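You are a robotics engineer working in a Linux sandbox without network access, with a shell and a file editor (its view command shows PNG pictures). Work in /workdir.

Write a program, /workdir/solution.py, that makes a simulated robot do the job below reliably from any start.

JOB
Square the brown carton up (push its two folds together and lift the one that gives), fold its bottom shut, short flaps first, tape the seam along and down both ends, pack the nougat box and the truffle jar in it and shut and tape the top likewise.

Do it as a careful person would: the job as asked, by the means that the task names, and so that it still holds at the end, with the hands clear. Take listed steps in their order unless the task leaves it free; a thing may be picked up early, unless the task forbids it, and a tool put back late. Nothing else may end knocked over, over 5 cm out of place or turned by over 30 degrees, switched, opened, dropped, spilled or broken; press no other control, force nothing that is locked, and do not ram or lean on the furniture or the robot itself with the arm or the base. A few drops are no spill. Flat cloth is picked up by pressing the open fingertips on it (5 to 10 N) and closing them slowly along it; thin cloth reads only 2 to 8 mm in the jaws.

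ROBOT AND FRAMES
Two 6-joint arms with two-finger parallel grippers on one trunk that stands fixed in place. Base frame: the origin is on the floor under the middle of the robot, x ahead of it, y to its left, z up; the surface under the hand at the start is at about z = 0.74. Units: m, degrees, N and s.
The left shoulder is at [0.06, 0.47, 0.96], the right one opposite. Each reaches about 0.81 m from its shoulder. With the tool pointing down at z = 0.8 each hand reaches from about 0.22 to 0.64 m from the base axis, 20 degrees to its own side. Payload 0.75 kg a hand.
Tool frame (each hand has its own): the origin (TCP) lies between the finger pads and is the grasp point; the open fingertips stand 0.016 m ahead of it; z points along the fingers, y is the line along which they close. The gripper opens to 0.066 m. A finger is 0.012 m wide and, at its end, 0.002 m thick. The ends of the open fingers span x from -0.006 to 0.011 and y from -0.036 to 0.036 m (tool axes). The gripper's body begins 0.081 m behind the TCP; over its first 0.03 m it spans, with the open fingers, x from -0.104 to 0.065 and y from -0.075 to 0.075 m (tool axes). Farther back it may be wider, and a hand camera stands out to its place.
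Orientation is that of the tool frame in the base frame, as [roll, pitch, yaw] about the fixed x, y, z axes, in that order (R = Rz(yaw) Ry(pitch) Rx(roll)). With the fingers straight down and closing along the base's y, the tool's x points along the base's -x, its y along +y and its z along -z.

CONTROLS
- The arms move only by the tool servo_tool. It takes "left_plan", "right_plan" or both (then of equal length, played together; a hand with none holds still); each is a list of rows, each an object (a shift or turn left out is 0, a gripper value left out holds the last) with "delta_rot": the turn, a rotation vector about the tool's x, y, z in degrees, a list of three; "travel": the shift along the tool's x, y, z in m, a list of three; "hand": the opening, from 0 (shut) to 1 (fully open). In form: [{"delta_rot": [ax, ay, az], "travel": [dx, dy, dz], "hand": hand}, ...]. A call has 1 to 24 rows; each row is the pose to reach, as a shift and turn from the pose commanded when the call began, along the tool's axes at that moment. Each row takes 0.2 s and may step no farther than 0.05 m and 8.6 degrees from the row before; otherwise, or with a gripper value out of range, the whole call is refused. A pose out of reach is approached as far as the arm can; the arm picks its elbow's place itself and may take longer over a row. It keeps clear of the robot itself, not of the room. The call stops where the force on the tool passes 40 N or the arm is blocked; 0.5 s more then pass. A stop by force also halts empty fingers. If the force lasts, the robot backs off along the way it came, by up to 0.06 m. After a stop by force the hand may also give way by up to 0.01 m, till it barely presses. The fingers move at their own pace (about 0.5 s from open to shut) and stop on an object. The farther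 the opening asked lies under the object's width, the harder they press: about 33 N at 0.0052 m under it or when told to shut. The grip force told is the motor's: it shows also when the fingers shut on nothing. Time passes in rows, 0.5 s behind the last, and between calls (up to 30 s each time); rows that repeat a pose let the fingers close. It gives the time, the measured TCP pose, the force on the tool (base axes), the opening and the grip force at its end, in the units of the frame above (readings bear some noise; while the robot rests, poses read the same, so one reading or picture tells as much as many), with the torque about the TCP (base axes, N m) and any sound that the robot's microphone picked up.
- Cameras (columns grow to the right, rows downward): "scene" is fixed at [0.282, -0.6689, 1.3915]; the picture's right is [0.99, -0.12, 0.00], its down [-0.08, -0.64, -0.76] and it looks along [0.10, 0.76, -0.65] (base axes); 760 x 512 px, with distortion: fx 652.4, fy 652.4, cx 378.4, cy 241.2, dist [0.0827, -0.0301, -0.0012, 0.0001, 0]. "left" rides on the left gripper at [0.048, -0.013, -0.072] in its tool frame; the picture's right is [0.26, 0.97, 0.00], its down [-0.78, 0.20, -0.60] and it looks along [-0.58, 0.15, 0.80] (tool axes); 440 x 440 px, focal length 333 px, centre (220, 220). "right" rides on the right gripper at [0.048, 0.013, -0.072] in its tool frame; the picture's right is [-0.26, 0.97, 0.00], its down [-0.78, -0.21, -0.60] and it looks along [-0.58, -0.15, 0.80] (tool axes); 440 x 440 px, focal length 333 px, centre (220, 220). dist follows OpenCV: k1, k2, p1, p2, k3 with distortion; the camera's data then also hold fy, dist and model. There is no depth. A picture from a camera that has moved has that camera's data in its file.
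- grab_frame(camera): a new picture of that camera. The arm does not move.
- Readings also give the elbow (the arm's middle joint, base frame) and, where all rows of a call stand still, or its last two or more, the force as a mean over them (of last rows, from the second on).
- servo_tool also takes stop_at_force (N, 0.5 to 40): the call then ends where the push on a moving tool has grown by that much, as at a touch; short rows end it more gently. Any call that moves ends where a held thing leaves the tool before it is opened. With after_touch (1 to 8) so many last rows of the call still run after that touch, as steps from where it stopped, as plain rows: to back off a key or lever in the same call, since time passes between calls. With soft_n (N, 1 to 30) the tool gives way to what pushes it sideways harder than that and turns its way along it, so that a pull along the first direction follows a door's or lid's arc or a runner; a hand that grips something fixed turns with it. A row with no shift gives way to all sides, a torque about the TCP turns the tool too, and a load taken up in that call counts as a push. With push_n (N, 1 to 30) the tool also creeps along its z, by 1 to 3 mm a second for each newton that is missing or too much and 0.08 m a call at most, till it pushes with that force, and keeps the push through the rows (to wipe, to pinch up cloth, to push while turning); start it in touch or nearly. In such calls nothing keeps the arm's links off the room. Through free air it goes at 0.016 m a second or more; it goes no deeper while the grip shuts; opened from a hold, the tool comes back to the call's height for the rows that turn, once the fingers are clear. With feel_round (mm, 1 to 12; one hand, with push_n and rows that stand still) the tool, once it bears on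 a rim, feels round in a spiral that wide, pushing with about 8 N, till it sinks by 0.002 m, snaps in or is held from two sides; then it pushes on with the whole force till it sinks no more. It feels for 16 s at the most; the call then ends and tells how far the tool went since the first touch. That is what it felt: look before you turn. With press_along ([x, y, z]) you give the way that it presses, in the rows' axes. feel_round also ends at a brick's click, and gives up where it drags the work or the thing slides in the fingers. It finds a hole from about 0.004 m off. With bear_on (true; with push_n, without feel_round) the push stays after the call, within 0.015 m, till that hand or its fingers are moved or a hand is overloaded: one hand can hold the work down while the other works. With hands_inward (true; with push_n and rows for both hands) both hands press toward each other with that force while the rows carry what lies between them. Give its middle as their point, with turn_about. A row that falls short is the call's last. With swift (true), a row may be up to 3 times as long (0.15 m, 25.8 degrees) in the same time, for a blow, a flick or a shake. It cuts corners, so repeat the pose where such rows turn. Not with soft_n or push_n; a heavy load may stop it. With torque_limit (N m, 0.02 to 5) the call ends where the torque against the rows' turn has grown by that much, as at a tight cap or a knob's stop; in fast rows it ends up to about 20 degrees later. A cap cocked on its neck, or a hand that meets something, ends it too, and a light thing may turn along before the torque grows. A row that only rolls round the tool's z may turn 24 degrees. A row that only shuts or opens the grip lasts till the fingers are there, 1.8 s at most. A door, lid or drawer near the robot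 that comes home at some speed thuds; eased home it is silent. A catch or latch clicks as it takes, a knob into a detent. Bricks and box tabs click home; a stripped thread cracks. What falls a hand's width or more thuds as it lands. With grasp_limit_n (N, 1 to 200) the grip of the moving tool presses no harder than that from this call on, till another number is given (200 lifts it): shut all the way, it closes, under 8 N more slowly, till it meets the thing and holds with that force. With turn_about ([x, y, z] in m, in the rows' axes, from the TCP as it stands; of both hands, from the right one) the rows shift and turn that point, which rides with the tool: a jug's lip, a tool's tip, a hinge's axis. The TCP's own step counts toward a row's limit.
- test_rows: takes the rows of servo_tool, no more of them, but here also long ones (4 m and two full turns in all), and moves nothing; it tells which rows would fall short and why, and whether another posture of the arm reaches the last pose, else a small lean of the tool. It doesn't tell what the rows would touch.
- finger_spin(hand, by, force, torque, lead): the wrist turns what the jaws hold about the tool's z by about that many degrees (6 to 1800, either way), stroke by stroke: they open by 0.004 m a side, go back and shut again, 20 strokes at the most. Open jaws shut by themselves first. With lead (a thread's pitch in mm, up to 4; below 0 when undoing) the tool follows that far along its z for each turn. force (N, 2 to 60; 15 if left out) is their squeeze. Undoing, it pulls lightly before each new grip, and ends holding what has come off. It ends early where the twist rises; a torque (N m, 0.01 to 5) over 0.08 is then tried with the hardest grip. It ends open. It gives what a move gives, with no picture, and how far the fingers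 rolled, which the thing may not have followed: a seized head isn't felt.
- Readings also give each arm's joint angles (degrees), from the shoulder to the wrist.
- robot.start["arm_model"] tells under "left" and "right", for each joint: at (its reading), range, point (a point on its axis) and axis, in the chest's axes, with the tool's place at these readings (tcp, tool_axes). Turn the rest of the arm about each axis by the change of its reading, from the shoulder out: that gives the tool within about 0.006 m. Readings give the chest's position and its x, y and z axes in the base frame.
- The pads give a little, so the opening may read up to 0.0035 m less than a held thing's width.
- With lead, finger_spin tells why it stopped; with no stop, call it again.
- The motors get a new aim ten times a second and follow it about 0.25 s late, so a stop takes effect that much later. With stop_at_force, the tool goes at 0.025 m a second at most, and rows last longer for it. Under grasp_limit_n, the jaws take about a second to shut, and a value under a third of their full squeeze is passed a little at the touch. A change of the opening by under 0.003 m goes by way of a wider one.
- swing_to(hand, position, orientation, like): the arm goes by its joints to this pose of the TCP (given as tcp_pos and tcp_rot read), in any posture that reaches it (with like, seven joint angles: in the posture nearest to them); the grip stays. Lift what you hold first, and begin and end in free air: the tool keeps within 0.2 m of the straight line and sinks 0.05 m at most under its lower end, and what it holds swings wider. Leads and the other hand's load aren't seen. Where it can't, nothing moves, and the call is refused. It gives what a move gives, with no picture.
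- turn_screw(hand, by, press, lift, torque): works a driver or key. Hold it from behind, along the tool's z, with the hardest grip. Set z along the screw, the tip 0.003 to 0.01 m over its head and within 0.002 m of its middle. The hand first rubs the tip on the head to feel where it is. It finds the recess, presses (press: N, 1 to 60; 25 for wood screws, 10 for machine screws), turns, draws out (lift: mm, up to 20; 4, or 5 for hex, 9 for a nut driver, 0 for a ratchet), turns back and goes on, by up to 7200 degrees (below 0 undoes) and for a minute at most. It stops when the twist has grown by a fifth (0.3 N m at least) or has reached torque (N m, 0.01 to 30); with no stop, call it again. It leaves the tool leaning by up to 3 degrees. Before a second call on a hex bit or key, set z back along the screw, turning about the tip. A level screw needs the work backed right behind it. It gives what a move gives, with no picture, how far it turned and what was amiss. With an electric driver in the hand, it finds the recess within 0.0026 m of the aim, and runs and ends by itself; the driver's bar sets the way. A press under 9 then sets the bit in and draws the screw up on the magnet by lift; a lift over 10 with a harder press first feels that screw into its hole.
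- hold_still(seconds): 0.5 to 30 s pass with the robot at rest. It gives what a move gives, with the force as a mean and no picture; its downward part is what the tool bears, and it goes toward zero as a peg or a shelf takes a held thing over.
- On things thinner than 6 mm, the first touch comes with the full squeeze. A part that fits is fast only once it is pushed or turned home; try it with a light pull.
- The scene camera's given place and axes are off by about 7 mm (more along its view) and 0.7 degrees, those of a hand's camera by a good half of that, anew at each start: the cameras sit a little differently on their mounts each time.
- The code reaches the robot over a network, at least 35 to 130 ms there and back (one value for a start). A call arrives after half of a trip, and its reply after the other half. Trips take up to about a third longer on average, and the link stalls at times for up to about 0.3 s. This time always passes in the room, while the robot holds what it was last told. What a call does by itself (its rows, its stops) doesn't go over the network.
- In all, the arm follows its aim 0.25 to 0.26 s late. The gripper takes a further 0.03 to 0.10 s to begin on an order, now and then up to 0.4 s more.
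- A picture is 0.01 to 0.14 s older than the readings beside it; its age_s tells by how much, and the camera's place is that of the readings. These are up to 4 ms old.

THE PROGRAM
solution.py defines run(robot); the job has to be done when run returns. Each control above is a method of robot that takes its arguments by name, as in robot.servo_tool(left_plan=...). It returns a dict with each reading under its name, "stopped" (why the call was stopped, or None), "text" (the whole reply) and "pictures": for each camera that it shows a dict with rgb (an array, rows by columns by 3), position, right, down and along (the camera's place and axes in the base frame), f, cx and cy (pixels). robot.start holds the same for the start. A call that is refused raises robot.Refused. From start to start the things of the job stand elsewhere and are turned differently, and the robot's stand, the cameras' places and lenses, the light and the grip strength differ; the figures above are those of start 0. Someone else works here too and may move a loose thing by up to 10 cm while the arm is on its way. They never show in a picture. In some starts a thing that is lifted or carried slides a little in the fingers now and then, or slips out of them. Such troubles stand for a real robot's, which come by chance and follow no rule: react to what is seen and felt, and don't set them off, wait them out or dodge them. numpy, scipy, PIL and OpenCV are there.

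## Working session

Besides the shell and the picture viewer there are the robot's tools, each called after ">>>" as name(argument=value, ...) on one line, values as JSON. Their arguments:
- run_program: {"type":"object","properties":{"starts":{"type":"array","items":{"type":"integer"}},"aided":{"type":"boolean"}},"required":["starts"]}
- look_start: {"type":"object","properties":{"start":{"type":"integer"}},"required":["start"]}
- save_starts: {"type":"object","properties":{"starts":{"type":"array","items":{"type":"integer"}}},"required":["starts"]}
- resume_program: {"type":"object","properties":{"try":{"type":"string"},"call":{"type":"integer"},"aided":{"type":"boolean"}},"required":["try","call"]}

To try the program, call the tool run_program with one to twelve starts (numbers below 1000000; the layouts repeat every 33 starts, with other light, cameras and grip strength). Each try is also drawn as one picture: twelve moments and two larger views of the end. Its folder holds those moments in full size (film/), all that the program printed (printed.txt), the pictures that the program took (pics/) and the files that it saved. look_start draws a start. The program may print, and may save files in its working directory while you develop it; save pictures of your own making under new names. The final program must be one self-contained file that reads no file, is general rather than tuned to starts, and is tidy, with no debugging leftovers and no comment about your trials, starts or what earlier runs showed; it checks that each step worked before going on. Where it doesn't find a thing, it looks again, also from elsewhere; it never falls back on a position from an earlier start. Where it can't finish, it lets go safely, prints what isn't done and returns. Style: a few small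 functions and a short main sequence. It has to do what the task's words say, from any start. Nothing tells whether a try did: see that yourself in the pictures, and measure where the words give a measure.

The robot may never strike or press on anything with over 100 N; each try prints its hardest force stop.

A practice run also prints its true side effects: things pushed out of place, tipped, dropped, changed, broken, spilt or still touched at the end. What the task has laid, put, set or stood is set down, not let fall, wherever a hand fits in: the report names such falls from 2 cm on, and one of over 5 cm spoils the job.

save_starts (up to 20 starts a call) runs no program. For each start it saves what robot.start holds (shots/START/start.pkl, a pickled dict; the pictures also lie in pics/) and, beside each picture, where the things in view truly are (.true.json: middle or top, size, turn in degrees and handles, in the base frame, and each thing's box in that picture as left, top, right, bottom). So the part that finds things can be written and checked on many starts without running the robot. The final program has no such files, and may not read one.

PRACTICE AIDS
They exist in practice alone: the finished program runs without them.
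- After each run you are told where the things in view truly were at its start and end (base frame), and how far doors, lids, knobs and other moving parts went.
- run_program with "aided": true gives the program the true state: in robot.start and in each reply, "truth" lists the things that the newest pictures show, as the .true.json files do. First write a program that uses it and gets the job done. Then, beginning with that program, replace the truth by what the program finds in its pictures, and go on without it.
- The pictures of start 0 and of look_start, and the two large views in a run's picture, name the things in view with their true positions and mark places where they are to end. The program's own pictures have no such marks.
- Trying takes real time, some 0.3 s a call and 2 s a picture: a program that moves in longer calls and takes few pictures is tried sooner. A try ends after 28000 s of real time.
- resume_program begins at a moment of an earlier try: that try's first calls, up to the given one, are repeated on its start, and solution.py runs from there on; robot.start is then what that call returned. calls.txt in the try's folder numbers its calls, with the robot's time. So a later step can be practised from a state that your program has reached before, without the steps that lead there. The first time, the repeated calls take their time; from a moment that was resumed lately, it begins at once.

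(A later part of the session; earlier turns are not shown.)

```bash
cd /workdir && wc -l part/*.py && cat part/1_geometry.py part/2_arm.py
```

```text
   98 part/1_geometry.py
  103 part/2_arm.py
  225 part/3_vision.py
  101 part/4_shapes.py
  135 part/5_motion.py
  159 part/6_seeing.py
  121 part/7_items.py
  229 part/8_carton.py
  107 part/9_tape.py
   53 part/9z_main.py
 1331 total
"""Square a flat carton up, tape its bottom, pack it and tape its top.

The hand cameras find every thing by fitting a solid model to its coloured outline. The flat
carton also serves to calibrate both arms. Forces come from aiming the soft joints past a contact.
Lengths are in m, angles in degrees and forces in N.
"""
from collections import namedtuple
from functools import partial
from itertools import islice, product

import cv2
import numpy as np
from scipy.spatial.transform import Rotation

X, Y, Z = np.eye(3)
TABLE = 0.74


class Trouble(Exception):
    """A step did not work."""


# ---------------------------------------------------------------- geometry

def unit(v):
    return np.asarray(v, float) / np.linalg.norm(v)


def sin(degrees):
    return np.sin(np.radians(degrees))


def cos(degrees):
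    return np.cos(np.radians(degrees))


def wrap(angle, period=360):
    return (angle + period / 2) % period - period / 2


def heading(v):
    return np.degrees(np.arctan2(v[1], v[0]))


def rot(axis, degrees=1):
    return cv2.Rodrigues(np.radians(degrees) * np.asarray(axis, float))[0]


def turn_of(R):
    return Rotation.from_matrix(R[:3, :3]).as_rotvec(degrees=True)


def axes(z, x):
    """The rotation with this z axis whose x axis is nearest to x."""
    y = unit(np.cross(z, x))
    return np.column_stack([np.cross(y, unit(z)), y, unit(z)])


def lean(out, tilt):
    """Fingers down, the hand leaning toward a level direction, its camera on that side."""
    return axes(-cos(tilt) * Z - sin(tilt) * out, cos(tilt) * out - sin(tilt) * Z)


def pose(position, R=np.eye(3)):
    T = np.eye(4)
    T[:3, :3], T[:3, 3] = R, position
    return T


def at(T, point):
    return np.asarray(point) @ T[:3, :3].T + T[:3, 3]


def moved(T, shift):
    return pose(T[:3, 3] + shift, T[:3, :3])


def placing(point, place, R):
    """The pose with this rotation that brings one of its own points to a place."""
    return pose(place - R @ point, R)


def blend(A, B, share):
    turn = turn_of(A[:3, :3].T @ B[:3, :3])
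    return pose(A[:3, 3] + share * (B - A)[:3, 3], A[:3, :3] @ rot(turn, share))


def apart(A, B):
    """Distance and angle between two poses."""
    return np.linalg.norm([(B - A)[:3, 3], turn_of(A[:3, :3].T @ B[:3, :3])], axis=1)


def between(poses, step=(0.02, 5)):
    """Poses at most one step apart along the straight pieces through these."""
    dense = [poses[0]]
    for A, B in zip(poses, poses[1:]):
        dense += [blend(A, B, s) for s in np.linspace(0, 1, 2 + int(max(apart(A, B) / step)))[1:]]
    return dense


# ---------------------------------------------------------------- arms

UPPER_ARM, FOREARM, WRIST_TO_TCP = np.array([0.06, 0, 0.3]), 0.3, 0.1997
USEFUL_RANGE = np.array([[-175, 175], [-104, 70], [18, 178], [-175, 175], [6, 126], [-175, 175]])
GIVE = np.degrees(1 / np.array([70, 250, 220, 55, 100, 15]))  # degrees per N m from outside
SAG = np.array([0, 0.131, 0.102, 0.6, 0.36, 2.5])  # degrees per N m of the arm's own weight
DRY_FRICTION = np.array([0.1, 0.278, 0.047, 0.2, 0.2, 0.19])  # degrees of lag
LOAD_FRICTION = np.array([0, 0.06, 0.092, 0, 0, 0])  # degrees of lag per N m
FINGERTIP, OPEN = 0.016 * Z, 0.066
MOUNTS = {"left": pose([0.0484, -0.0128, -0.0727], rot([-31.16, -23.965, 72.425])),
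          "right": pose([0.0484, 0.0128, -0.0727], rot([-25.675, -33.36, 100.79]))}
# Balls (x, y, z, radius) that fill the hand behind the fingers, in the tool frame.
HAND = np.array([[0, -0.055, -0.095, 0.025], [0, 0.055, -0.095, 0.025], [0.05, 0, -0.09, 0.022],
                 [-0.075, 0, -0.11, 0.033], [0, 0, -0.13, 0.045], [0, 0, -0.2, 0.045]])


class Arm:
    """One arm's kinematics, calibration and softness."""

    def __init__(self, name, side):
        self.name, self.side = name, side
        self.shoulder = np.array([0.06, 0.47 * side, 0.96])
        self.home = pose([0.3, 0.46 * side, 1.04], lean(-X, 0))
        self.offsets = np.zeros(6)  # true minus motor joint angles
        self.mount = MOUNTS[name]  # the camera in the tool frame
        self.contact = FINGERTIP  # where pushes act, in the tool frame
        self.hold(None)
        self.opening = self.gap = OPEN  # asked and measured
        self.read = self.aim = self.goal = None  # poses: by the motors, commanded, wanted
        self.push = self.lead = self.lag = self.posture = self.table_colour = None

    def hold(self, thing, weight=0, balls=((0, 0, 0, 0),)):
        """Note what the hand holds: its weight and balls that fill it, the heavy one first."""
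        self.held, self.weight, self.load = thing, weight, np.array(balls)

    def chain(self, q):
        """The tool pose, and a point and the axis of each joint."""
        frames = [rot(Z, q[0])]
        for axis, angle in zip((Y, Y, Z, Y, Z), q[1:]):
            frames.append(frames[-1] @ rot(axis, angle))
        elbow = self.shoulder + frames[1] @ UPPER_ARM
        wrist = elbow + FOREARM * frames[2][:, 2]
        points = np.array([self.shoulder, self.shoulder, elbow, wrist, wrist, wrist])
        hinges = np.array([R[:, i] for R, i in zip(frames, (2, 1, 1, 2, 1, 2))])
        return pose(wrist + WRIST_TO_TCP * frames[5][:, 2], frames[5]), points, hinges

    def joints(self, T):
        """Joint angles for a tool pose, elbow up; out of reach, those of the stretched arm."""
        wrist = at(T, -WRIST_TO_TCP * Z) - self.shoulder
        a, b, d = np.linalg.norm(UPPER_ARM), FOREARM, np.linalg.norm(wrist)
        corners = np.array([a * a + d * d - b * b, b * b + d * d - a * a]) / [2 * a * d, 2 * b * d]
        upper, fore = np.degrees(np.arccos(np.clip(corners, -1, 1)))
        tilt = heading([wrist[2], np.hypot(*wrist[:2])])
        shoulder = tilt - upper - heading(UPPER_ARM[::-2])
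        M = (rot(Z, heading(wrist)) @ rot(Y, tilt + fore)).T @ T[:3, :3]
        return np.array([heading(wrist), shoulder, tilt + fore - shoulder, heading(M[:, 2]),
                         heading([M[2, 2], np.hypot(*M[:2, 2])]), heading(M[2] * [-1, 1, 0])])

    def ease(self, poses):
        """The least room that any joint has left along a path; below 0 it cannot be followed."""
        q = np.array([self.joints(T) for T in between(poses)]) - self.offsets
        if len(q) > 1 and np.abs(np.diff(q, axis=0)).max() > 45:
            return -100
        return min((q - USEFUL_RANGE[:, 0]).min(), (USEFUL_RANGE[:, 1] - q).min())

    def tool(self):
        """Where the tool truly is."""
        return self.chain(self.joints(self.read) + self.offsets)[0]

    def balls(self, T):
        """Balls that fill the two fingertips, the rest of the hand, its load and the forearm."""
        elbow, wrist = self.chain(self.joints(T))[1][2:4]
        fingers = [[0.002, side * (self.opening / 2 + out), z, radius]
                   for out, z, radius in ((0.002, 0.01, 0.007), (0.012, -0.035, 0.018))
                   for side in (-1, 1)]
        balls = np.vstack([fingers, HAND, self.load])
        balls[:, :3] = at(T, balls[:, :3])
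        return np.vstack([balls, np.linspace(np.r_[elbow, 0.04], np.r_[wrist, 0.04], 6)])

    def facing(self, target, R, distance):
        """The tool pose that shows a point between and above the fingers."""
        return placing(at(self.mount, distance * unit([0, -0.17, 1])), target, R)

    def aim_for(self, T, push):
        """The next pose to command, so that the tool comes to T and pushes with this force."""
        q = self.joints(T)
        _, points, hinges = self.chain(q)

        def torque(point, force, count=6):
            return np.cross(hinges, point - points) @ force * (np.arange(6) < count)

        elbow, wrist = points[2:4]
        own = (torque(0.3 * self.shoulder + 0.7 * elbow, -7.8 * Z, 2)
               + torque(0.4 * elbow + 0.6 * wrist, -7.4 * Z, 3)
               + torque(at(T, -0.125 * Z), -8.8 * Z) + torque(at(T, [-0.07, 0, -0.12]), -1.2 * Z))
        outer = -torque(at(T, self.load[0, :3]), self.weight * Z) - torque(at(T, self.contact), push)
        lead = q - GIVE * outer
        self.lead, self.lag = lead, np.clip(self.lag + (lead - self.lead) / 0.1, -1, 1)
        self.goal, self.push = T, push
        friction = self.lag * (DRY_FRICTION + LOAD_FRICTION * np.abs(own + outer))
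        return self.chain(lead - SAG * own + friction - self.offsets)[0]
```

```bash
cd /workdir && cat part/3_vision.py part/4_shapes.py part/5_motion.py
```

```text
# ---------------------------------------------------------------- vision

BLUE, GREY, WALL, CARD, FLOOR, TAPE, YELLOW, RED, GREEN, DARK = range(10)
TINTS = [(BLUE, 0, 0), (GREY, 0.14, 0.17), (WALL, 0.19, 0.27), (CARD, 0.3, 0.39),
         (CARD, 0.35, 0.47), (FLOOR, 0.45, 0.29), (TAPE, 0.48, 0.62), (TAPE, 0.47, 0.9),
         (YELLOW, 0.2, 0.54), (YELLOW, 0.15, 0.42), (RED, 0.75, 0.17), (RED, 1.1, 0.25),
         (GREEN, 0.05, 0.8)]  # log(red / green) and log(green / blue), taken from the table's

# A block or a round post: its frame maps the cube from -1 to 1 onto it.
Part = namedtuple("Part", "frame colour round", defaults=[False])
# The model of a thing: its parts as a function of its state (x, y, heading and more), how far
# each number of the state may vary, and the turn after which the thing looks the same.
Shape = namedtuple("Shape", "name parts spread period")


def table_colour(pictures):
    """The logarithm of the table's colour: the bluest large area that these pictures show."""
    logs = np.log(np.concatenate([cv2.blur(rgb, (4, 4))[::4, ::4] for rgb in pictures]) + 4.0)
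    logs = logs[logs.mean(2) > np.percentile(logs.mean(2), 75) - 0.55]
    warmth = logs[:, 0] - logs[:, 2]
    return np.median(logs[warmth < np.percentile(warmth, 10) + 0.15], axis=0)


def colours_of(rgb, table):
    logs = np.log(cv2.GaussianBlur(rgb, (0, 0), 0.8) + 4.0) - table
    tints = np.array(TINTS)
    gaps = np.linalg.norm(-np.diff(logs)[:, :, None] - tints[:, 1:], axis=3)
    colours = tints[gaps.argmin(2), 0].astype(np.uint8)
    dim = np.where(np.isin(colours, (GREY, WALL)), -0.3, -1.0)
    colours[logs.max(2) < dim] = DARK
    for u, v in map(np.transpose, patches(~np.isin(colours, (BLUE, DARK)))):
        if np.mean(colours[v, u] == RED) > 0.45 and np.mean(colours[v, u] == TAPE) < 0.03:
            colours[v, u] = RED  # the print on a red thing counts as red
    return colours


class View:
    """A hand camera's picture, with the colour class of each pixel."""

    def __init__(self, arm, picture):
        self.arm, self.motors = arm, arm.joints(arm.read)
        self.rgb = np.float32(picture["rgb"])
        self.colours = colours_of(self.rgb, arm.table_colour)
        self.focal, self.centre = picture["f"], np.array([picture["cx"], picture["cy"]]) - 0.5
        self.place()

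    def place(self):
        """Work out, by the arm's present calibration, where the picture was taken."""
        self.tool = self.arm.chain(self.motors + self.arm.offsets)[0]
        self.camera = self.tool @ self.arm.mount

    def pixels(self, points):
        local = (points - self.camera[:3, 3]) @ self.camera[:3, :3]
        return self.focal * local[..., :2] / np.maximum(local[..., 2:], 0.01) + self.centre

    def rays(self, pixels):
        return (pixels - self.centre) / self.focal @ self.camera[:3, :2].T + self.camera[:3, 2]

    def on_level(self, pixels, height):
        rays, eye = self.rays(pixels), self.camera[:3, 3]
        return eye + rays * (height - eye[2]) / np.minimum(rays[..., 2:], -0.01)

    def colour(self, pixels):
        u, v = np.moveaxis(np.rint(pixels).astype(int) + 1, -1, 0)
        framed = np.pad(self.colours, 1, constant_values=DARK)
        return framed[v.clip(0, len(framed) - 1), u.clip(0, len(framed.T) - 1)]

    def cast(self, parts, pixels):
        """Depth and colour of the nearest part behind each pixel; colour -1 where there is none."""
        depth, colour = np.full(len(pixels), np.inf), np.full(len(pixels), -1)
        for part in parts:
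            inverse = np.linalg.inv(part.frame)
            eye, ray = at(inverse, self.camera[:3, 3]), self.rays(pixels) @ inverse[:3, :3].T + 1e-9
            near, far = np.sort([(-1 - eye) / ray, (1 - eye) / ray], axis=0)
            near, far = near.max(1), far.min(1)
            if part.round:
                a, b = (ray[:, :2] ** 2).sum(1), ray[:, :2] @ eye[:2]
                root = np.sqrt(np.maximum(b * b - a * (eye[:2] @ eye[:2] - 1), 0))
                near, far = np.maximum(near, (-b - root) / a), np.minimum(far, (root - b) / a)
            hit = (0 < near) & (near < far) & (near < depth)
            depth[hit], colour[hit] = near[hit], part.colour
        return depth, colour


def rim(part, eye):
    """Points on a part's edges and the edges' directions there, in its own frame."""
    steps = np.linspace(-0.9, 0.9, 10)
    if part.round:
        ring = np.array([[cos(a), sin(a), 0] for a in range(0, 360, 10)])
        eye = at(np.linalg.inv(part.frame), eye) * [1, 1, 0]
        graze = np.degrees(np.arccos(min(1, 1 / np.linalg.norm(eye))))
        pairs = [(p + end * Z, np.cross(Z, p)) for p in ring for end in (-1, 1)]
        pairs += [(rot(Z, a) @ unit(eye) + s * Z, Z) for a in (-graze, graze) for s in steps]
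    else:
        pairs = [(np.roll([s, a, b], i), np.roll(X, i))
                 for i in range(3) if np.linalg.norm(part.frame[:3, i]) > 0.004
                 for s, a, b in product(steps, (-1, 1), (-1, 1))]
    return np.array(pairs).swapaxes(0, 1)


def outline(view, parts):
    """Where the model's colour should end in a view: part, point on it, pixel, outward normal."""
    rims = [rim(part, view.camera[:3, 3]) for part in parts]
    index = np.repeat(np.arange(len(parts)), [len(r[0]) for r in rims])
    local, along = np.concatenate(rims, axis=1)
    points = on_parts(parts, index, local)
    pixels = view.pixels(points)
    normal = (view.pixels(on_parts(parts, index, local + 0.01 * along)) - pixels)[:, ::-1] * [1, -1]
    normal /= np.linalg.norm(normal, axis=1)[:, None] + 1e-9
    own = np.array([part.colour for part in parts])[index]
    same = [view.cast(parts, pixels + step * normal)[1] == own for step in (-4, -0.3, 0.3, 4)]
    normal[same[2]] *= -1
    depth = (points - view.camera[:3, 3]) @ view.camera[:3, 2]
    seen = (depth > 0.02) & (view.cast(parts, pixels)[0] > depth - 0.003)
    keep = seen & (same[0] == same[1]) & (same[1] != same[2]) & (same[2] == same[3])
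    return index[keep], local[keep], pixels[keep], normal[keep]


def on_parts(parts, index, local):
    frames = np.array([part.frame for part in parts])[index]
    return np.einsum("nij,nj->ni", frames[:, :3, :3], local) + frames[:, :3, 3]


def match(view, parts, reach):
    """The outline, each pixel moved by up to reach onto the edge that the picture shows."""
    index, local, pixels, normal = outline(view, parts)
    steps = np.arange(-reach - 4, reach + 5)
    colours = view.colour(pixels[:, None] + steps[:, None] * normal[:, None])
    inside = colours == np.array([part.colour for part in parts])[index, None]
    outside = ~inside & (colours != DARK)
    edges = inside[:, 1:-7] & inside[:, 2:-6] & inside[:, 3:-5] & ~inside[:, 4:-4]
    edges &= outside[:, 7:-1] & outside[:, 8:]
    nearest = np.where(edges, np.abs(steps[4:-4]), np.inf).argmin(1)
    keep = edges.any(1)
    pixels = pixels + (steps[4:-4][nearest, None] - 0.5) * normal
    index, local, pixels, normal = index[keep], local[keep], pixels[keep], normal[keep]
    if keep.any():
        line = np.float32(pixels[:, None] + np.linspace(-3, 3, 13)[:, None] * normal[:, None])
        rgb = cv2.remap(view.rgb, line[..., 0], line[..., 1], cv2.INTER_LINEAR)
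        rgb -= rgb[:, -1:]
        share = (rgb * rgb[:, :1]).sum(2) / ((rgb[:, :1] ** 2).sum(2) + 1)
        pixels = pixels + (share.clip(0, 1).sum(1)[:, None] - 6.5) / 2 * normal
    return index, local, pixels, normal


def misfit(view, parts, matches):
    index, local, pixels, normal = matches
    return ((view.pixels(on_parts(parts, index, local)) - pixels) * normal).sum(1)


def solve(residuals, x, noise, rounds):
    """Least squares that heeds outliers little; each unknown is expected within 1 of 0."""
    for _ in range(rounds):
        r = residuals(x)
        slopes = np.array([(residuals(x + 1e-3 * e) - r) / 1e-3 for e in np.eye(len(x))])
        weighted = slopes / (max(noise, 2 * np.median(np.abs(np.r_[r, 0]))) ** 2 + r ** 2)
        x = x - np.linalg.solve(weighted @ slopes.T + np.eye(len(x)), weighted @ r + x)
    return x


def fit(views, shape, guess, reaches=(24, 12, 6, 3)):
    """The state near a guess in which the shape's outline lies best on the pictures' edges."""
    spread = np.array(shape.spread, float)
    free = np.diag(spread)[spread > 0]
    change = np.zeros(len(free))
    for reach in reaches:
        matches = [match(view, shape.parts(guess + change @ free), reach) for view in views]

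        def residuals(trial):
            parts = shape.parts(guess + trial @ free)
            return np.concatenate([misfit(v, parts, m) for v, m in zip(views, matches)])

        change = solve(residuals, change, reach / 4, 2)
    return guess + change @ free


def agreement(views, parts):
    """How well the parts' area and that of their colours overlap in the pictures, from 0 to 1."""
    both = either = 0
    for view in views:
        grid = np.mgrid[1:len(view.colours.T):3, 1:len(view.colours):3].T
        shown = view.colour(grid)
        hues = [part.colour for part in parts if part.colour != DARK]
        model = np.isin(view.cast(parts, grid.reshape(-1, 2))[1].reshape(shown.shape), hues)
        near = cv2.dilate(np.uint8(model), np.ones((13, 13))) > 0
        alike = np.isin(shown, hues + [TAPE] * (CARD in hues))
        both += (model & alike).sum()
        missed = model & ~alike & (shown != DARK)
        either += (near & alike).sum() + np.where(shown == BLUE, 1, 0.5)[missed].sum()
    return both / (either + 3)


def patches(mask):
    """The pixels of each of a mask's patches, the largest first."""
    mask = cv2.morphologyEx(np.uint8(mask), cv2.MORPH_OPEN, np.ones((3, 3)))
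    _, labels, stats, _ = cv2.connectedComponentsWithStats(mask)
    areas = stats[1:, cv2.CC_STAT_AREA]
    return [np.argwhere(labels == i + 1)[:, ::-1] for i in np.argsort(-areas) if areas[i] > 200]


def locate(views, shape, guess, others=()):
    """A thing's state and its agreement; failing the guess, each patch of its colour is tried."""
    def score(state, views=views):
        parts = shape.parts(state)
        x, y, z = middle_of(parts)
        possible = 0.15 < x < 0.8 and abs(y) < 0.8 and np.all(distances([[x, y, z]], others) > 0.015)
        return possible and agreement(views, parts)

    def onto(view, patch, turn):
        parts = shape.parts(np.r_[0, 0, guess[2] + turn, guess[3:]])
        middle = middle_of([part for part in parts if part.colour == parts[0].colour])
        spot = view.on_level(patch.mean(0), middle[2]) - middle
        trial = np.r_[spot[:2], guess[2] + turn, guess[3:]]
        return score(trial, [view]), list(trial)

    state = fit(views, shape, guess)
    if score(state) < 0.88:
        turns, colour = range(-shape.period // 2, shape.period // 2, 20), shape.parts(guess)[0].colour
        trials = sorted(max(onto(view, patch, turn) for turn in turns)
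                        for view in views for patch in patches(view.colours == colour)[:3])
        state = max([state] + [fit(views, shape, fit(views, shape, np.array(trial), (60, 40)))
                               for merit, trial in trials[-3:] if merit], key=score)
    return state, score(state)


# ---------------------------------------------------------------- the things

LENGTH, WIDTH, FLAP, BOARD = 0.2, 0.14, 0.071, 0.003
ROLL, CORNER, LOWER, UPPER = 3, 4, 5, 6  # places in the carton's state; four flaps from UPPER on
# middle, direction along it, outward normal, half length and half height, in the carton's frame
Wall = namedtuple("Wall", "middle along out length height")


def block(T, centre, half, colour=DARK, round=False):
    return Part(T @ pose(centre, np.diag(half)), colour, round)


def distances(points, parts):
    """How far each point is from the nearest of the parts."""
    nearest = np.inf
    for part in parts:
        local = np.abs(at(np.linalg.inv(part.frame), points))
        if part.round:
            local[:, 0], local[:, 1] = np.hypot(local[:, 0], local[:, 1]), 0
        beyond = np.maximum(local - 1, 0) * np.linalg.norm(part.frame[:3, :3], axis=0)
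        nearest = np.minimum(nearest, np.linalg.norm(beyond, axis=1))
    return nearest


def middle_of(parts):
    return np.mean([part.frame[:3, 3] for part in parts], axis=0)


def on_table(state, height=0, R=np.eye(3)):
    return pose([state[0], state[1], TABLE + height], rot(Z, state[2]) @ R)


def walls(corner):
    """The four walls at this corner angle, a long one first. The carton's x is along its seam."""
    across = WIDTH / 2 * rot(Z, corner) @ X
    posts = [a * LENGTH / 2 * X + b * across for a, b in ((-1, -1), (1, -1), (1, 1), (-1, 1))]
    result = []
    for a, b, height in zip(posts, posts[1:] + posts[:1], (0.0505, 0.047) * 2):
        along = unit(b - a)
        out = along[[1, 0, 2]] * [1, -1, 0]
        result.append(Wall((a + b + BOARD * out) / 2, along, out, (b - a) @ along / 2, height))
    return result


def panels(T, corner, lower=0, upper=(0, 0, 0, 0)):
    """The carton's walls and flaps. A flap's angle is 0 when straight and 90 when shut."""
    parts = []
    for wall, fold in zip(walls(corner), upper):
        W = T @ pose(wall.middle, np.column_stack([wall.along, -wall.out, Z]))
        parts.append(block(W, 0, [wall.length, BOARD / 2, wall.height], CARD))
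        for end, angle in ((1, fold), (-1, lower)):
            hinge = W @ pose(end * wall.height * Z, rot(X, -end * angle))
            half = [wall.length - BOARD, BOARD / 2, FLAP / 2]
            parts.append(block(hinge, end * FLAP / 2 * Z, half, CARD))
    return parts


def flat_parts(state):
    """The state ends with a tilt and a rise that take up an uncalibrated camera's error."""
    return panels(on_table(state, 0.006 + state[5], rot([*state[3:5], 0]) @ rot(X, 90)), 2.4)


def carton_pose(state, pitch=0):
    """The carton's middle and axes as it rests on the table."""
    R = rot(Y, pitch) @ rot(X, state[ROLL])
    heights = [part.frame[2] for part in
               panels(pose(0, R), state[CORNER], state[LOWER], state[UPPER:].clip(0))]
    return on_table(state, max(np.abs(row[:3]).sum() - row[3] for row in heights), R)


def carton_parts(state):
    return panels(carton_pose(state), state[CORNER], state[LOWER], state[UPPER:])


def nougat_parts(state):
    """The state ends with the height of what it stands on."""
    return [block(on_table(state, state[3]), 0.017 * Z, [0.065, 0.025, 0.017], RED)]


def jar_parts(state):
    """The state ends with the height of what it stands on."""
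    T = on_table(state, state[3])
    return [block(T, 0.066 * Z, [0.0235, 0.0235, 0.006], YELLOW, True),
            block(T, 0.027 * Z, [0.026, 0.026, 0.027], DARK, True)]


def gun_parts(T):
    """Tape roll, hub, handle and roller. The origin is in the roller; x points from the handle."""
    return [block(T, [-0.104, 0.06, 0], [0.055, 0.055, 0.024], TAPE, True),
            block(T, [-0.104, 0.06, 0], [0.038, 0.038, 0.025], RED, True),
            block(T, [-0.2285, 0.034, 0], [0.066, 0.0105, 0.0135], RED),
            block(T, 0, [0.012, 0.012, 0.026], DARK, True)]


FLAT = Shape("flat carton", flat_parts, (0.03, 0.03, 10, 0, 0, 0), 180)
CARTON = Shape("carton", carton_parts, (0.03, 0.03, 10, 0, 4, 0, 8, 8, 8, 8), 180)
NOUGAT = Shape("nougat box", nougat_parts, (0.03, 0.03, 10, 0), 180)
JAR = Shape("truffle jar", jar_parts, (0.03, 0.03, 0, 0), 20)
GUN = Shape("tape gun", lambda state: gun_parts(on_table(state, 0.029)), (0.03, 0.03, 10), 360)


# ---------------------------------------------------------------- motion

class Rig:
    """Both arms, their cameras and what is known of the table."""

    def __init__(self, robot):
        self.robot, self.heard = robot, ""
        self.arms = self.left, self.right = Arm("left", 1), Arm("right", -1)
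        self.dice = np.random.default_rng(0)
        self.things = {}  # shape: last known state, of all that no hand holds
        self.furniture = [block(pose(0), [0.5, 0, TABLE - 0.5], [1, 1, 0.5]),
                          block(pose(0), [0, 0, 0.5], [0.195, 1, 0.335])]
        self.furniture += [block(pose(arm.shoulder), 0, [0.07, 0.07, 0.15]) for arm in self.arms]
        self.overview = []  # the first pictures of the table
        self.site = self.gun_home = None  # where the carton is worked on; where the gun lay
        self.note(robot.start)
        self.relax()

    def note(self, reply):
        for arm in self.arms:
            R = Rotation.from_euler("xyz", reply[f"{arm.name}_tcp_rot"], degrees=True).as_matrix()
            arm.read = pose(reply[f"{arm.name}_tcp_pos"], R)
            arm.gap = reply[f"{arm.name}_finger_gap"]
            arm.posture = reply[f"{arm.name}_joint angles"]
        self.heard += str(reply.get("heard", ""))

    def relax(self):
        """Command both hands to stay where they are, without any push."""
        for arm in self.arms:
            arm.lead, arm.lag = arm.joints(arm.tool()), np.zeros(6)
            arm.aim = arm.aim_for(arm.tool(), 0 * Z)
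            angles = Rotation.from_matrix(arm.aim[:3, :3]).as_euler("xyz", degrees=True)
            self.note(self.robot.swing_to(hand=arm.name, position=arm.aim[:3, 3].tolist(),
                                          orientation=angles.tolist(), like=arm.posture))

    def move(self, paths, speed=0.1):
        """Lead arms in step through their waypoints: poses, or pairs of a pose and a push."""
        rows = {arm: [] for arm in paths}
        for stage in zip(*paths.values()):
            legs = {arm: (arm.goal, arm.push, *(way if isinstance(way, tuple) else (way, 0 * Z)))
                    for arm, way in zip(paths, stage)}
            count = 1 + int(max(max(*apart(A, B) / [0.2 * speed, 6], np.linalg.norm(b - a) / 3)
                                for A, a, B, b in legs.values()))
            for arm, (A, a, B, b) in legs.items():
                rows[arm] += [arm.aim_for(blend(A, B, share), a + share * (b - a))
                              for share in np.linspace(0, 1, count + 1)[1:]]
        while any(rows.values()):
            self.send({arm: aims[:24] for arm, aims in rows.items()})
            rows = {arm: aims[24:] for arm, aims in rows.items()}

    def sweep(self, ways, *stages, speed=0.05):
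        """Move through the waypoints that a function gives while its arguments pass these stages."""
        for first, last in zip(stages, stages[1:]):
            points = [ways(*values) for values in np.linspace(first, last, 7)[1:]]
            self.move({arm: [point[arm] for point in points] for arm in points[0]}, speed)

    def send(self, rows):
        plans = {}
        for arm, aims in rows.items():
            plans[f"{arm.name}_plan"] = [
                {"travel": step[:3, 3].tolist(), "delta_rot": turn_of(step).tolist(),
                 "hand": arm.opening / OPEN} for step in np.linalg.inv(arm.aim) @ aims]
            arm.aim = aims[-1]
        reply = self.robot.servo_tool(**plans)
        self.note(reply)
        trouble = reply["stopped"] or "out of reach" in reply["text"] and "a move fell short"
        for arm in self.arms:
            if arm.held and arm.gap < 0.005:
                shape, state, grip = arm.held
                arm.hold(None)
                self.things[shape] = np.r_[(arm.tool() @ np.linalg.inv(grip))[:2, 3], state[2:]]
                trouble = f"the {shape.name} slipped out of the fingers"
        if trouble:
            self.relax()
            raise Trouble(trouble)

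    def grip(self, arms, opening):
        for arm in arms:
            arm.opening = opening
        self.send({arm: [arm.aim] for arm in arms})

    def wait(self, seconds=0.5):
        self.note(self.robot.hold_still(seconds=seconds))

    def look(self, arms):
        self.wait()
        pictures = [self.robot.grab_frame(camera=arm.name)["pictures"][arm.name] for arm in arms]
        for arm, picture in zip(arms, pictures):
            if arm.table_colour is None:
                first = self.robot.start["pictures"][arm.name]
                arm.table_colour = table_colour([first["rgb"], picture["rgb"]])
        return [View(arm, picture) for arm, picture in zip(arms, pictures)]

    def other(self, arm):
        return self.right if arm is self.left else self.left

    def parts(self, but=None):
        return [part for shape, state in self.things.items() if shape != but
                for part in shape.parts(state)]

    def room(self, arm, poses, tips=True):
        """For each pose, how far the arm stays from the furniture, the things and the other arm."""
        other = self.other(arm)
        own, others = np.vstack([arm.balls(T) for T in poses]), other.balls(other.goal)
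        to_other = np.linalg.norm(own[:, None, :3] - others[:, :3], axis=2) - others[:, 3]
        gaps = np.minimum(to_other.min(1), distances(own[:, :3], self.furniture + self.parts()))
        return (gaps - own[:, 3]).reshape(len(poses), -1)[:, 0 if tips else 2:].min(1)

    def travel(self, arm, goal):
        """Bring a hand to a pose through free air, on a curve that strays as little as it can."""
        first, last = arm.joints(arm.goal), arm.joints(goal)
        shares = np.linspace(0, 1, 4 + int(np.abs(last - first).max() / 5))
        at_first, at_last = self.room(arm, [arm.goal, goal]) - 0.003
        needed = np.minimum(at_first + 0.1 * shares, at_last + 0.1 * (1 - shares)).clip(max=0.03)
        least_ease = min(0, arm.ease([arm.goal]), arm.ease([goal])) - 0.1
        for stray in np.linspace(0, 40, 400):
            bow = np.outer(4 * shares * (1 - shares), stray * self.dice.normal(size=6))
            path = [arm.chain(q)[0] for q in first + np.outer(shares, last - first) + bow]
            clear = all(self.room(arm, path) > needed - stray / 3000)
            if clear and arm.ease(path) > least_ease:
                return self.move({arm: path[1:]}, 0.18)
        raise Trouble(f"the {arm.name} hand finds no free way")

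    def choose(self, options):
        """Of pairs of an arm and a path, the one with most play in the joints and room at its ends."""
        def merit(option):
            arm, path = option[:2]
            return min(arm.ease(path), 10 + 700 * self.room(arm, [path[0], path[-1]], False).min(), 25)

        best = max(options, key=merit)
        if best[0].ease(best[1]) < 0:
            raise Trouble("the work is out of reach")
        return best
```

>>> run_program(starts=[26,13,31], aided=true)

```text
start 26: the program ran to its end; ended at 668 s after 322 calls; force stops 0; side effects: none; picture: runs/052_start26/film.png
truly, at the start (base frame, m): brown carton middle [0.455, 0.02, 0.742], turned -90.0 degrees; nougat box middle [0.508, 0.251, 0.757], turned -147.0 degrees; brown carton inside top [0.41, 0.02, 0.813], turned -90.0 degrees; truffle jar middle [0.363, -0.264, 0.776], turned -54.0 degrees; brown carton back bottom flap middle [0.369, -0.12, 0.751], turned to 0.0 degrees (shut 90.0, open 0.0); brown carton left bottom flap middle [0.373, 0.05, 0.748], turned to 0.0 degrees (shut 90.0, open 0.0); brown carton front bottom flap middle [0.369, 0.02, 0.742], turned to 0.0 degrees (shut 90.0, open 0.0); brown carton left wall middle [0.455, 0.05, 0.748], turned to 2.0 degrees (shut 90.0, open 0.0); brown carton back wall middle [0.455, -0.12, 0.751], turned to 178.0 degrees (shut 90.0, open 0.0); brown carton right wall middle [0.455, -0.15, 0.744], turned to 2.0 degrees (shut 90.0, open 0.0); brown carton left top flap middle [0.537, 0.05, 0.748], turned to 0.0 degrees (shut 90.0, open 0.0); brown carton back top flap middle [0.541, -0.12, 0.751], turned to 0.0 degrees (shut 90.0, open 0.0); brown carton right top flap middle [0.537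, -0.15, 0.744], turned to -0.0 degrees (shut 90.0, open 0.0); brown carton front top flap middle [0.541, 0.02, 0.742], turned to 0.0 degrees (shut 90.0, open 0.0); red tape gun middle [0.489, -0.416, 0.769], turned 10.0 degrees
truly, at the end (base frame, m): brown carton middle [0.274, -0.028, 0.861], turned -19.0 degrees; nougat box middle [0.514, 0.39, 0.757], turned 0.0 degrees; truffle jar middle [0.362, -0.571, 0.776], turned 136.0 degrees; brown carton left bottom flap middle [0.236, 0.048, 0.944], turned to 0.0 degrees (shut 90.0, open 0.0); brown carton front bottom flap middle [0.274, -0.028, 0.948], turned to 0.1 degrees (shut 90.0, open 0.0); brown carton back bottom flap middle [0.39, 0.055, 0.948], turned to -0.2 degrees (shut 90.0, open 0.0); brown carton right bottom flap middle [0.427, -0.021, 0.944], turned to -0.4 degrees (shut 90.0, open 0.0); brown carton left wall middle [0.236, 0.048, 0.861], turned to 54.1 degrees (shut 90.0, open 0.0); brown carton back wall middle [0.39, 0.055, 0.861], turned to 125.9 degrees (shut 90.0, open 0.0); brown carton right wall middle [0.427, -0.021, 0.861], turned to 54.1 degrees (shut 90.0, open 0.0); brown carton left top flap middle [0.237, 0.048, 0.779], turned to 0.9 degrees (shut 90.0, open 0.0); brown carton front top flap middle [0.274, -0.028, 0.775], turned to 0.7 degrees (shut 90.0, open 0.0); brown carton back top flap middle [0.39, 0.055, 0.775], turned to -0.1 degrees (shut 90.0, open 0.0); brown carton right top flap middle [0.427, -0.021, 0.779], turned to -0.0 degrees (shut 90.0, open 0.0)
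truly, parts that move: brown carton back bottom flap turns from 90 (shut) to 0 (open) degrees: 0 at the start, -11.8 to 0.9 on the way, -0.2 at the end; brown carton left bottom flap turns from 90 (shut) to 0 (open) degrees: 0 at the start, 0 to 3.3 on the way, 0 at the end; brown carton front bottom flap turns from 90 (shut) to 0 (open) degrees: 0 at the start, -0.7 to 0.1 on the way, 0.1 at the end; brown carton left wall turns from 90 (shut) to 0 (open) degrees: 2 at the start, 2 to 135 on the way, 54.1 at the end; brown carton back wall turns from 90 (shut) to 0 (open) degrees: 178 at the start, 45 to 178 on the way, 125.9 at the end; brown carton right wall turns from 90 (shut) to 0 (open) degrees: 2 at the start, 2 to 135 on the way, 54.1 at the end; brown carton left top flap turns from 90 (shut) to 0 (open) degrees: 0 at the start, 0 to 1 on the way, 0.9 at the end; brown carton back top flap turns from 90 (shut) to 0 (open) degrees: 0 at the start, -4.3 to 0.1 on the way, -0.1 at the end

start 13: the program ran to its end; ended at 653 s after 324 calls; force stops 0; side effects: none; picture: runs/052_start13/film.png
truly, at the start (base frame, m): brown carton middle [0.411, -0.084, 0.742], turned -111.0 degrees; nougat box middle [0.408, 0.182, 0.757], turned 118.0 degrees; brown carton inside top [0.37, -0.068, 0.813], turned -111.0 degrees; truffle jar middle [0.315, -0.356, 0.776], turned 167.0 degrees; brown carton back top flap middle [0.442, -0.246, 0.751], turned to 0.0 degrees (shut 90.0, open 0.0); brown carton back wall middle [0.361, -0.215, 0.751], turned to 178.0 degrees (shut 90.0, open 0.0); brown carton left bottom flap middle [0.345, -0.027, 0.748], turned to 0.0 degrees (shut 90.0, open 0.0); brown carton back bottom flap middle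 [0.28, -0.184, 0.751], turned to 0.0 degrees (shut 90.0, open 0.0); brown carton front bottom flap middle [0.331, -0.053, 0.742], turned to 0.0 degrees (shut 90.0, open 0.0); brown carton front top flap middle [0.492, -0.115, 0.742], turned to 0.0 degrees (shut 90.0, open 0.0); red tape gun middle [0.455, -0.506, 0.769], turned -13.0 degrees; brown carton left wall middle [0.422, -0.056, 0.748], turned to 2.0 degrees (shut 90.0, open 0.0); brown carton left top flap middle [0.499, -0.086, 0.748], turned to 0.0 degrees (shut 90.0, open 0.0); leaflet middle [0.666, -0.051, 0.873], turned -92.0 degrees
truly, at the end (base frame, m): brown carton middle [0.29, -0.101, 0.861], turned -17.0 degrees; nougat box middle [0.423, 0.391, 0.757], turned 0.0 degrees; brown carton inside top [0.311, -0.032, 0.906], turned -17.0 degrees; truffle jar middle [0.328, -0.602, 0.776], turned -4.0 degrees; brown carton front bottom flap middle [0.29, -0.101, 0.948], turned to -0.3 degrees (shut 90.0, open 0.0); brown carton left bottom flap middle [0.249, -0.025, 0.944], turned to 0.3 degrees (shut 90.0, open 0.0); brown carton right bottom flap middle [0.443, -0.087, 0.944], turned to -1.3 degrees (shut 90.0, open 0.0); brown carton back bottom flap middle [0.401, -0.01, 0.948], turned to -0.2 degrees (shut 90.0, open 0.0); brown carton left wall middle [0.249, -0.025, 0.861], turned to 55.6 degrees (shut 90.0, open 0.0); brown carton right wall middle [0.443, -0.086, 0.861], turned to 55.6 degrees (shut 90.0, open 0.0); brown carton back wall middle [0.401, -0.01, 0.861], turned to 124.4 degrees (shut 90.0, open 0.0); brown carton front top flap middle [0.29, -0.101, 0.775], turned to -0.2 degrees (shut 90.0, open 0.0); brown carton left top flap middle [0.249, -0.025, 0.779], turned to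 0.0 degrees (shut 90.0, open 0.0); brown carton right top flap middle [0.442, -0.086, 0.779], turned to -0.0 degrees (shut 90.0, open 0.0); brown carton back top flap middle [0.401, -0.01, 0.775], turned to -0.3 degrees (shut 90.0, open 0.0)
truly, parts that move: brown carton back top flap turns from 90 (shut) to 0 (open) degrees: 0 at the start, -1.2 to 0.9 on the way, -0.3 at the end; brown carton back wall turns from 90 (shut) to 0 (open) degrees: 178 at the start, 45 to 178 on the way, 124.4 at the end; brown carton left bottom flap turns from 90 (shut) to 0 (open) degrees: 0 at the start, 0 to 3.3 on the way, 0.3 at the end; brown carton back bottom flap turns from 90 (shut) to 0 (open) degrees: 0 at the start, -12.6 to 0.6 on the way, -0.2 at the end; brown carton front bottom flap turns from 90 (shut) to 0 (open) degrees: 0 at the start, -0.7 to 0.1 on the way, -0.3 at the end; brown carton front top flap turns from 90 (shut) to 0 (open) degrees: 0 at the start, -4.2 to 1.4 on the way, -0.2 at the end; brown carton left wall turns from 90 (shut) to 0 (open) degrees: 2 at the start, 2 to 135 on the way, 55.6 at the end; brown carton left top flap turns from 90 (shut) to 0 (open) degrees: 0 at the start, 0 to 0 on the way, 0 at the end

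start 31: the program ran to its end; ended at 691 s after 341 calls; force stops 0; side effects: none; picture: runs/052_start31/film.png
truly, at the start (base frame, m): brown carton middle [0.297, 0.007, 0.742], turned 7.0 degrees; nougat box middle [0.333, 0.308, 0.757], turned -80.0 degrees; brown carton inside top [0.302, -0.038, 0.813], turned 7.0 degrees; truffle jar middle [0.346, -0.15, 0.776], turned -83.0 degrees; brown carton back bottom flap middle [0.445, -0.063, 0.751], turned to 0.0 degrees (shut 90.0, open 0.0); brown carton front bottom flap middle [0.307, -0.079, 0.742], turned to 0.0 degrees (shut 90.0, open 0.0); brown carton left bottom flap middle [0.276, -0.079, 0.748], turned to 0.0 degrees (shut 90.0, open 0.0); brown carton back top flap middle [0.426, 0.108, 0.751], turned to 0.0 degrees (shut 90.0, open 0.0); brown carton right bottom flap middle [0.475, -0.056, 0.744], turned to -0.0 degrees (shut 90.0, open 0.0); red tape gun middle [0.489, -0.337, 0.769], turned 24.0 degrees; brown carton front top flap middle [0.287, 0.093, 0.742], turned to 0.0 degrees (shut 90.0, open 0.0); brown carton left top flap middle [0.257, 0.085, 0.748], turned to 0.0 degrees (shut 90.0, open 0.0); brown carton back wall middle [0.436, 0.023, 0.751], turned to 178.0 degrees (shut 90.0, open 0.0); brown carton left wall middle [0.267, 0.003, 0.748], turned to 2.0 degrees (shut 90.0, open 0.0); leaflet middle [0.683, 0.137, 0.873], turned -76.0 degrees
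truly, at the end (base frame, m): brown carton middle [0.269, -0.019, 0.861], turned -24.0 degrees; nougat box middle [0.338, 0.392, 0.757], turned 179.0 degrees; truffle jar middle [0.337, -0.483, 0.776], turned 107.0 degrees; brown carton left bottom flap middle [0.236, 0.064, 0.944], turned to -0.9 degrees (shut 90.0, open 0.0); brown carton front bottom flap middle [0.269, -0.019, 0.948], turned to 0.1 degrees (shut 90.0, open 0.0); brown carton back bottom flap middle [0.389, 0.059, 0.948], turned to -0.4 degrees (shut 90.0, open 0.0); brown carton left wall middle [0.237, 0.063, 0.861], turned to 56.4 degrees (shut 90.0, open 0.0); brown carton right bottom flap middle [0.421, -0.023, 0.944], turned to -0.1 degrees (shut 90.0, open 0.0); brown carton back wall middle [0.389, 0.059, 0.861], turned to 123.6 degrees (shut 90.0, open 0.0); brown carton right wall middle [0.421, -0.022, 0.861], turned to 56.4 degrees (shut 90.0, open 0.0); brown carton left top flap middle [0.237, 0.063, 0.779], turned to 0.7 degrees (shut 90.0, open 0.0); brown carton front top flap middle [0.269, -0.018, 0.775], turned to 0.6 degrees (shut 90.0, open 0.0); brown carton back top flap middle [0.389, 0.059, 0.775], turned to -0.2 degrees (shut 90.0, open 0.0); brown carton right top flap middle [0.421, -0.023, 0.779], turned to -0.1 degrees (shut 90.0, open 0.0)
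truly, parts that move: brown carton back bottom flap turns from 90 (shut) to 0 (open) degrees: 0 at the start, -11.8 to 1.2 on the way, -0.4 at the end; brown carton front bottom flap turns from 90 (shut) to 0 (open) degrees: 0 at the start, -0.7 to 0.1 on the way, 0.1 at the end; brown carton left bottom flap turns from 90 (shut) to 0 (open) degrees: 0 at the start, -0.9 to 3.2 on the way, -0.9 at the end; brown carton back top flap turns from 90 (shut) to 0 (open) degrees: 0 at the start, -2.6 to 1.5 on the way, -0.2 at the end; brown carton right bottom flap turns from 90 (shut) to 0 (open) degrees: -0 at the start, -0.4 to 1.7 on the way, -0.1 at the end; brown carton front top flap turns from 90 (shut) to 0 (open) degrees: 0 at the start, -3.5 to 4.1 on the way, 0.6 at the end; brown carton left top flap turns from 90 (shut) to 0 (open) degrees: 0 at the start, 0 to 0.7 on the way, 0.7 at the end; brown carton back wall turns from 90 (shut) to 0 (open) degrees: 178 at the start, 45 to 178 on the way, 123.6 at the end
```

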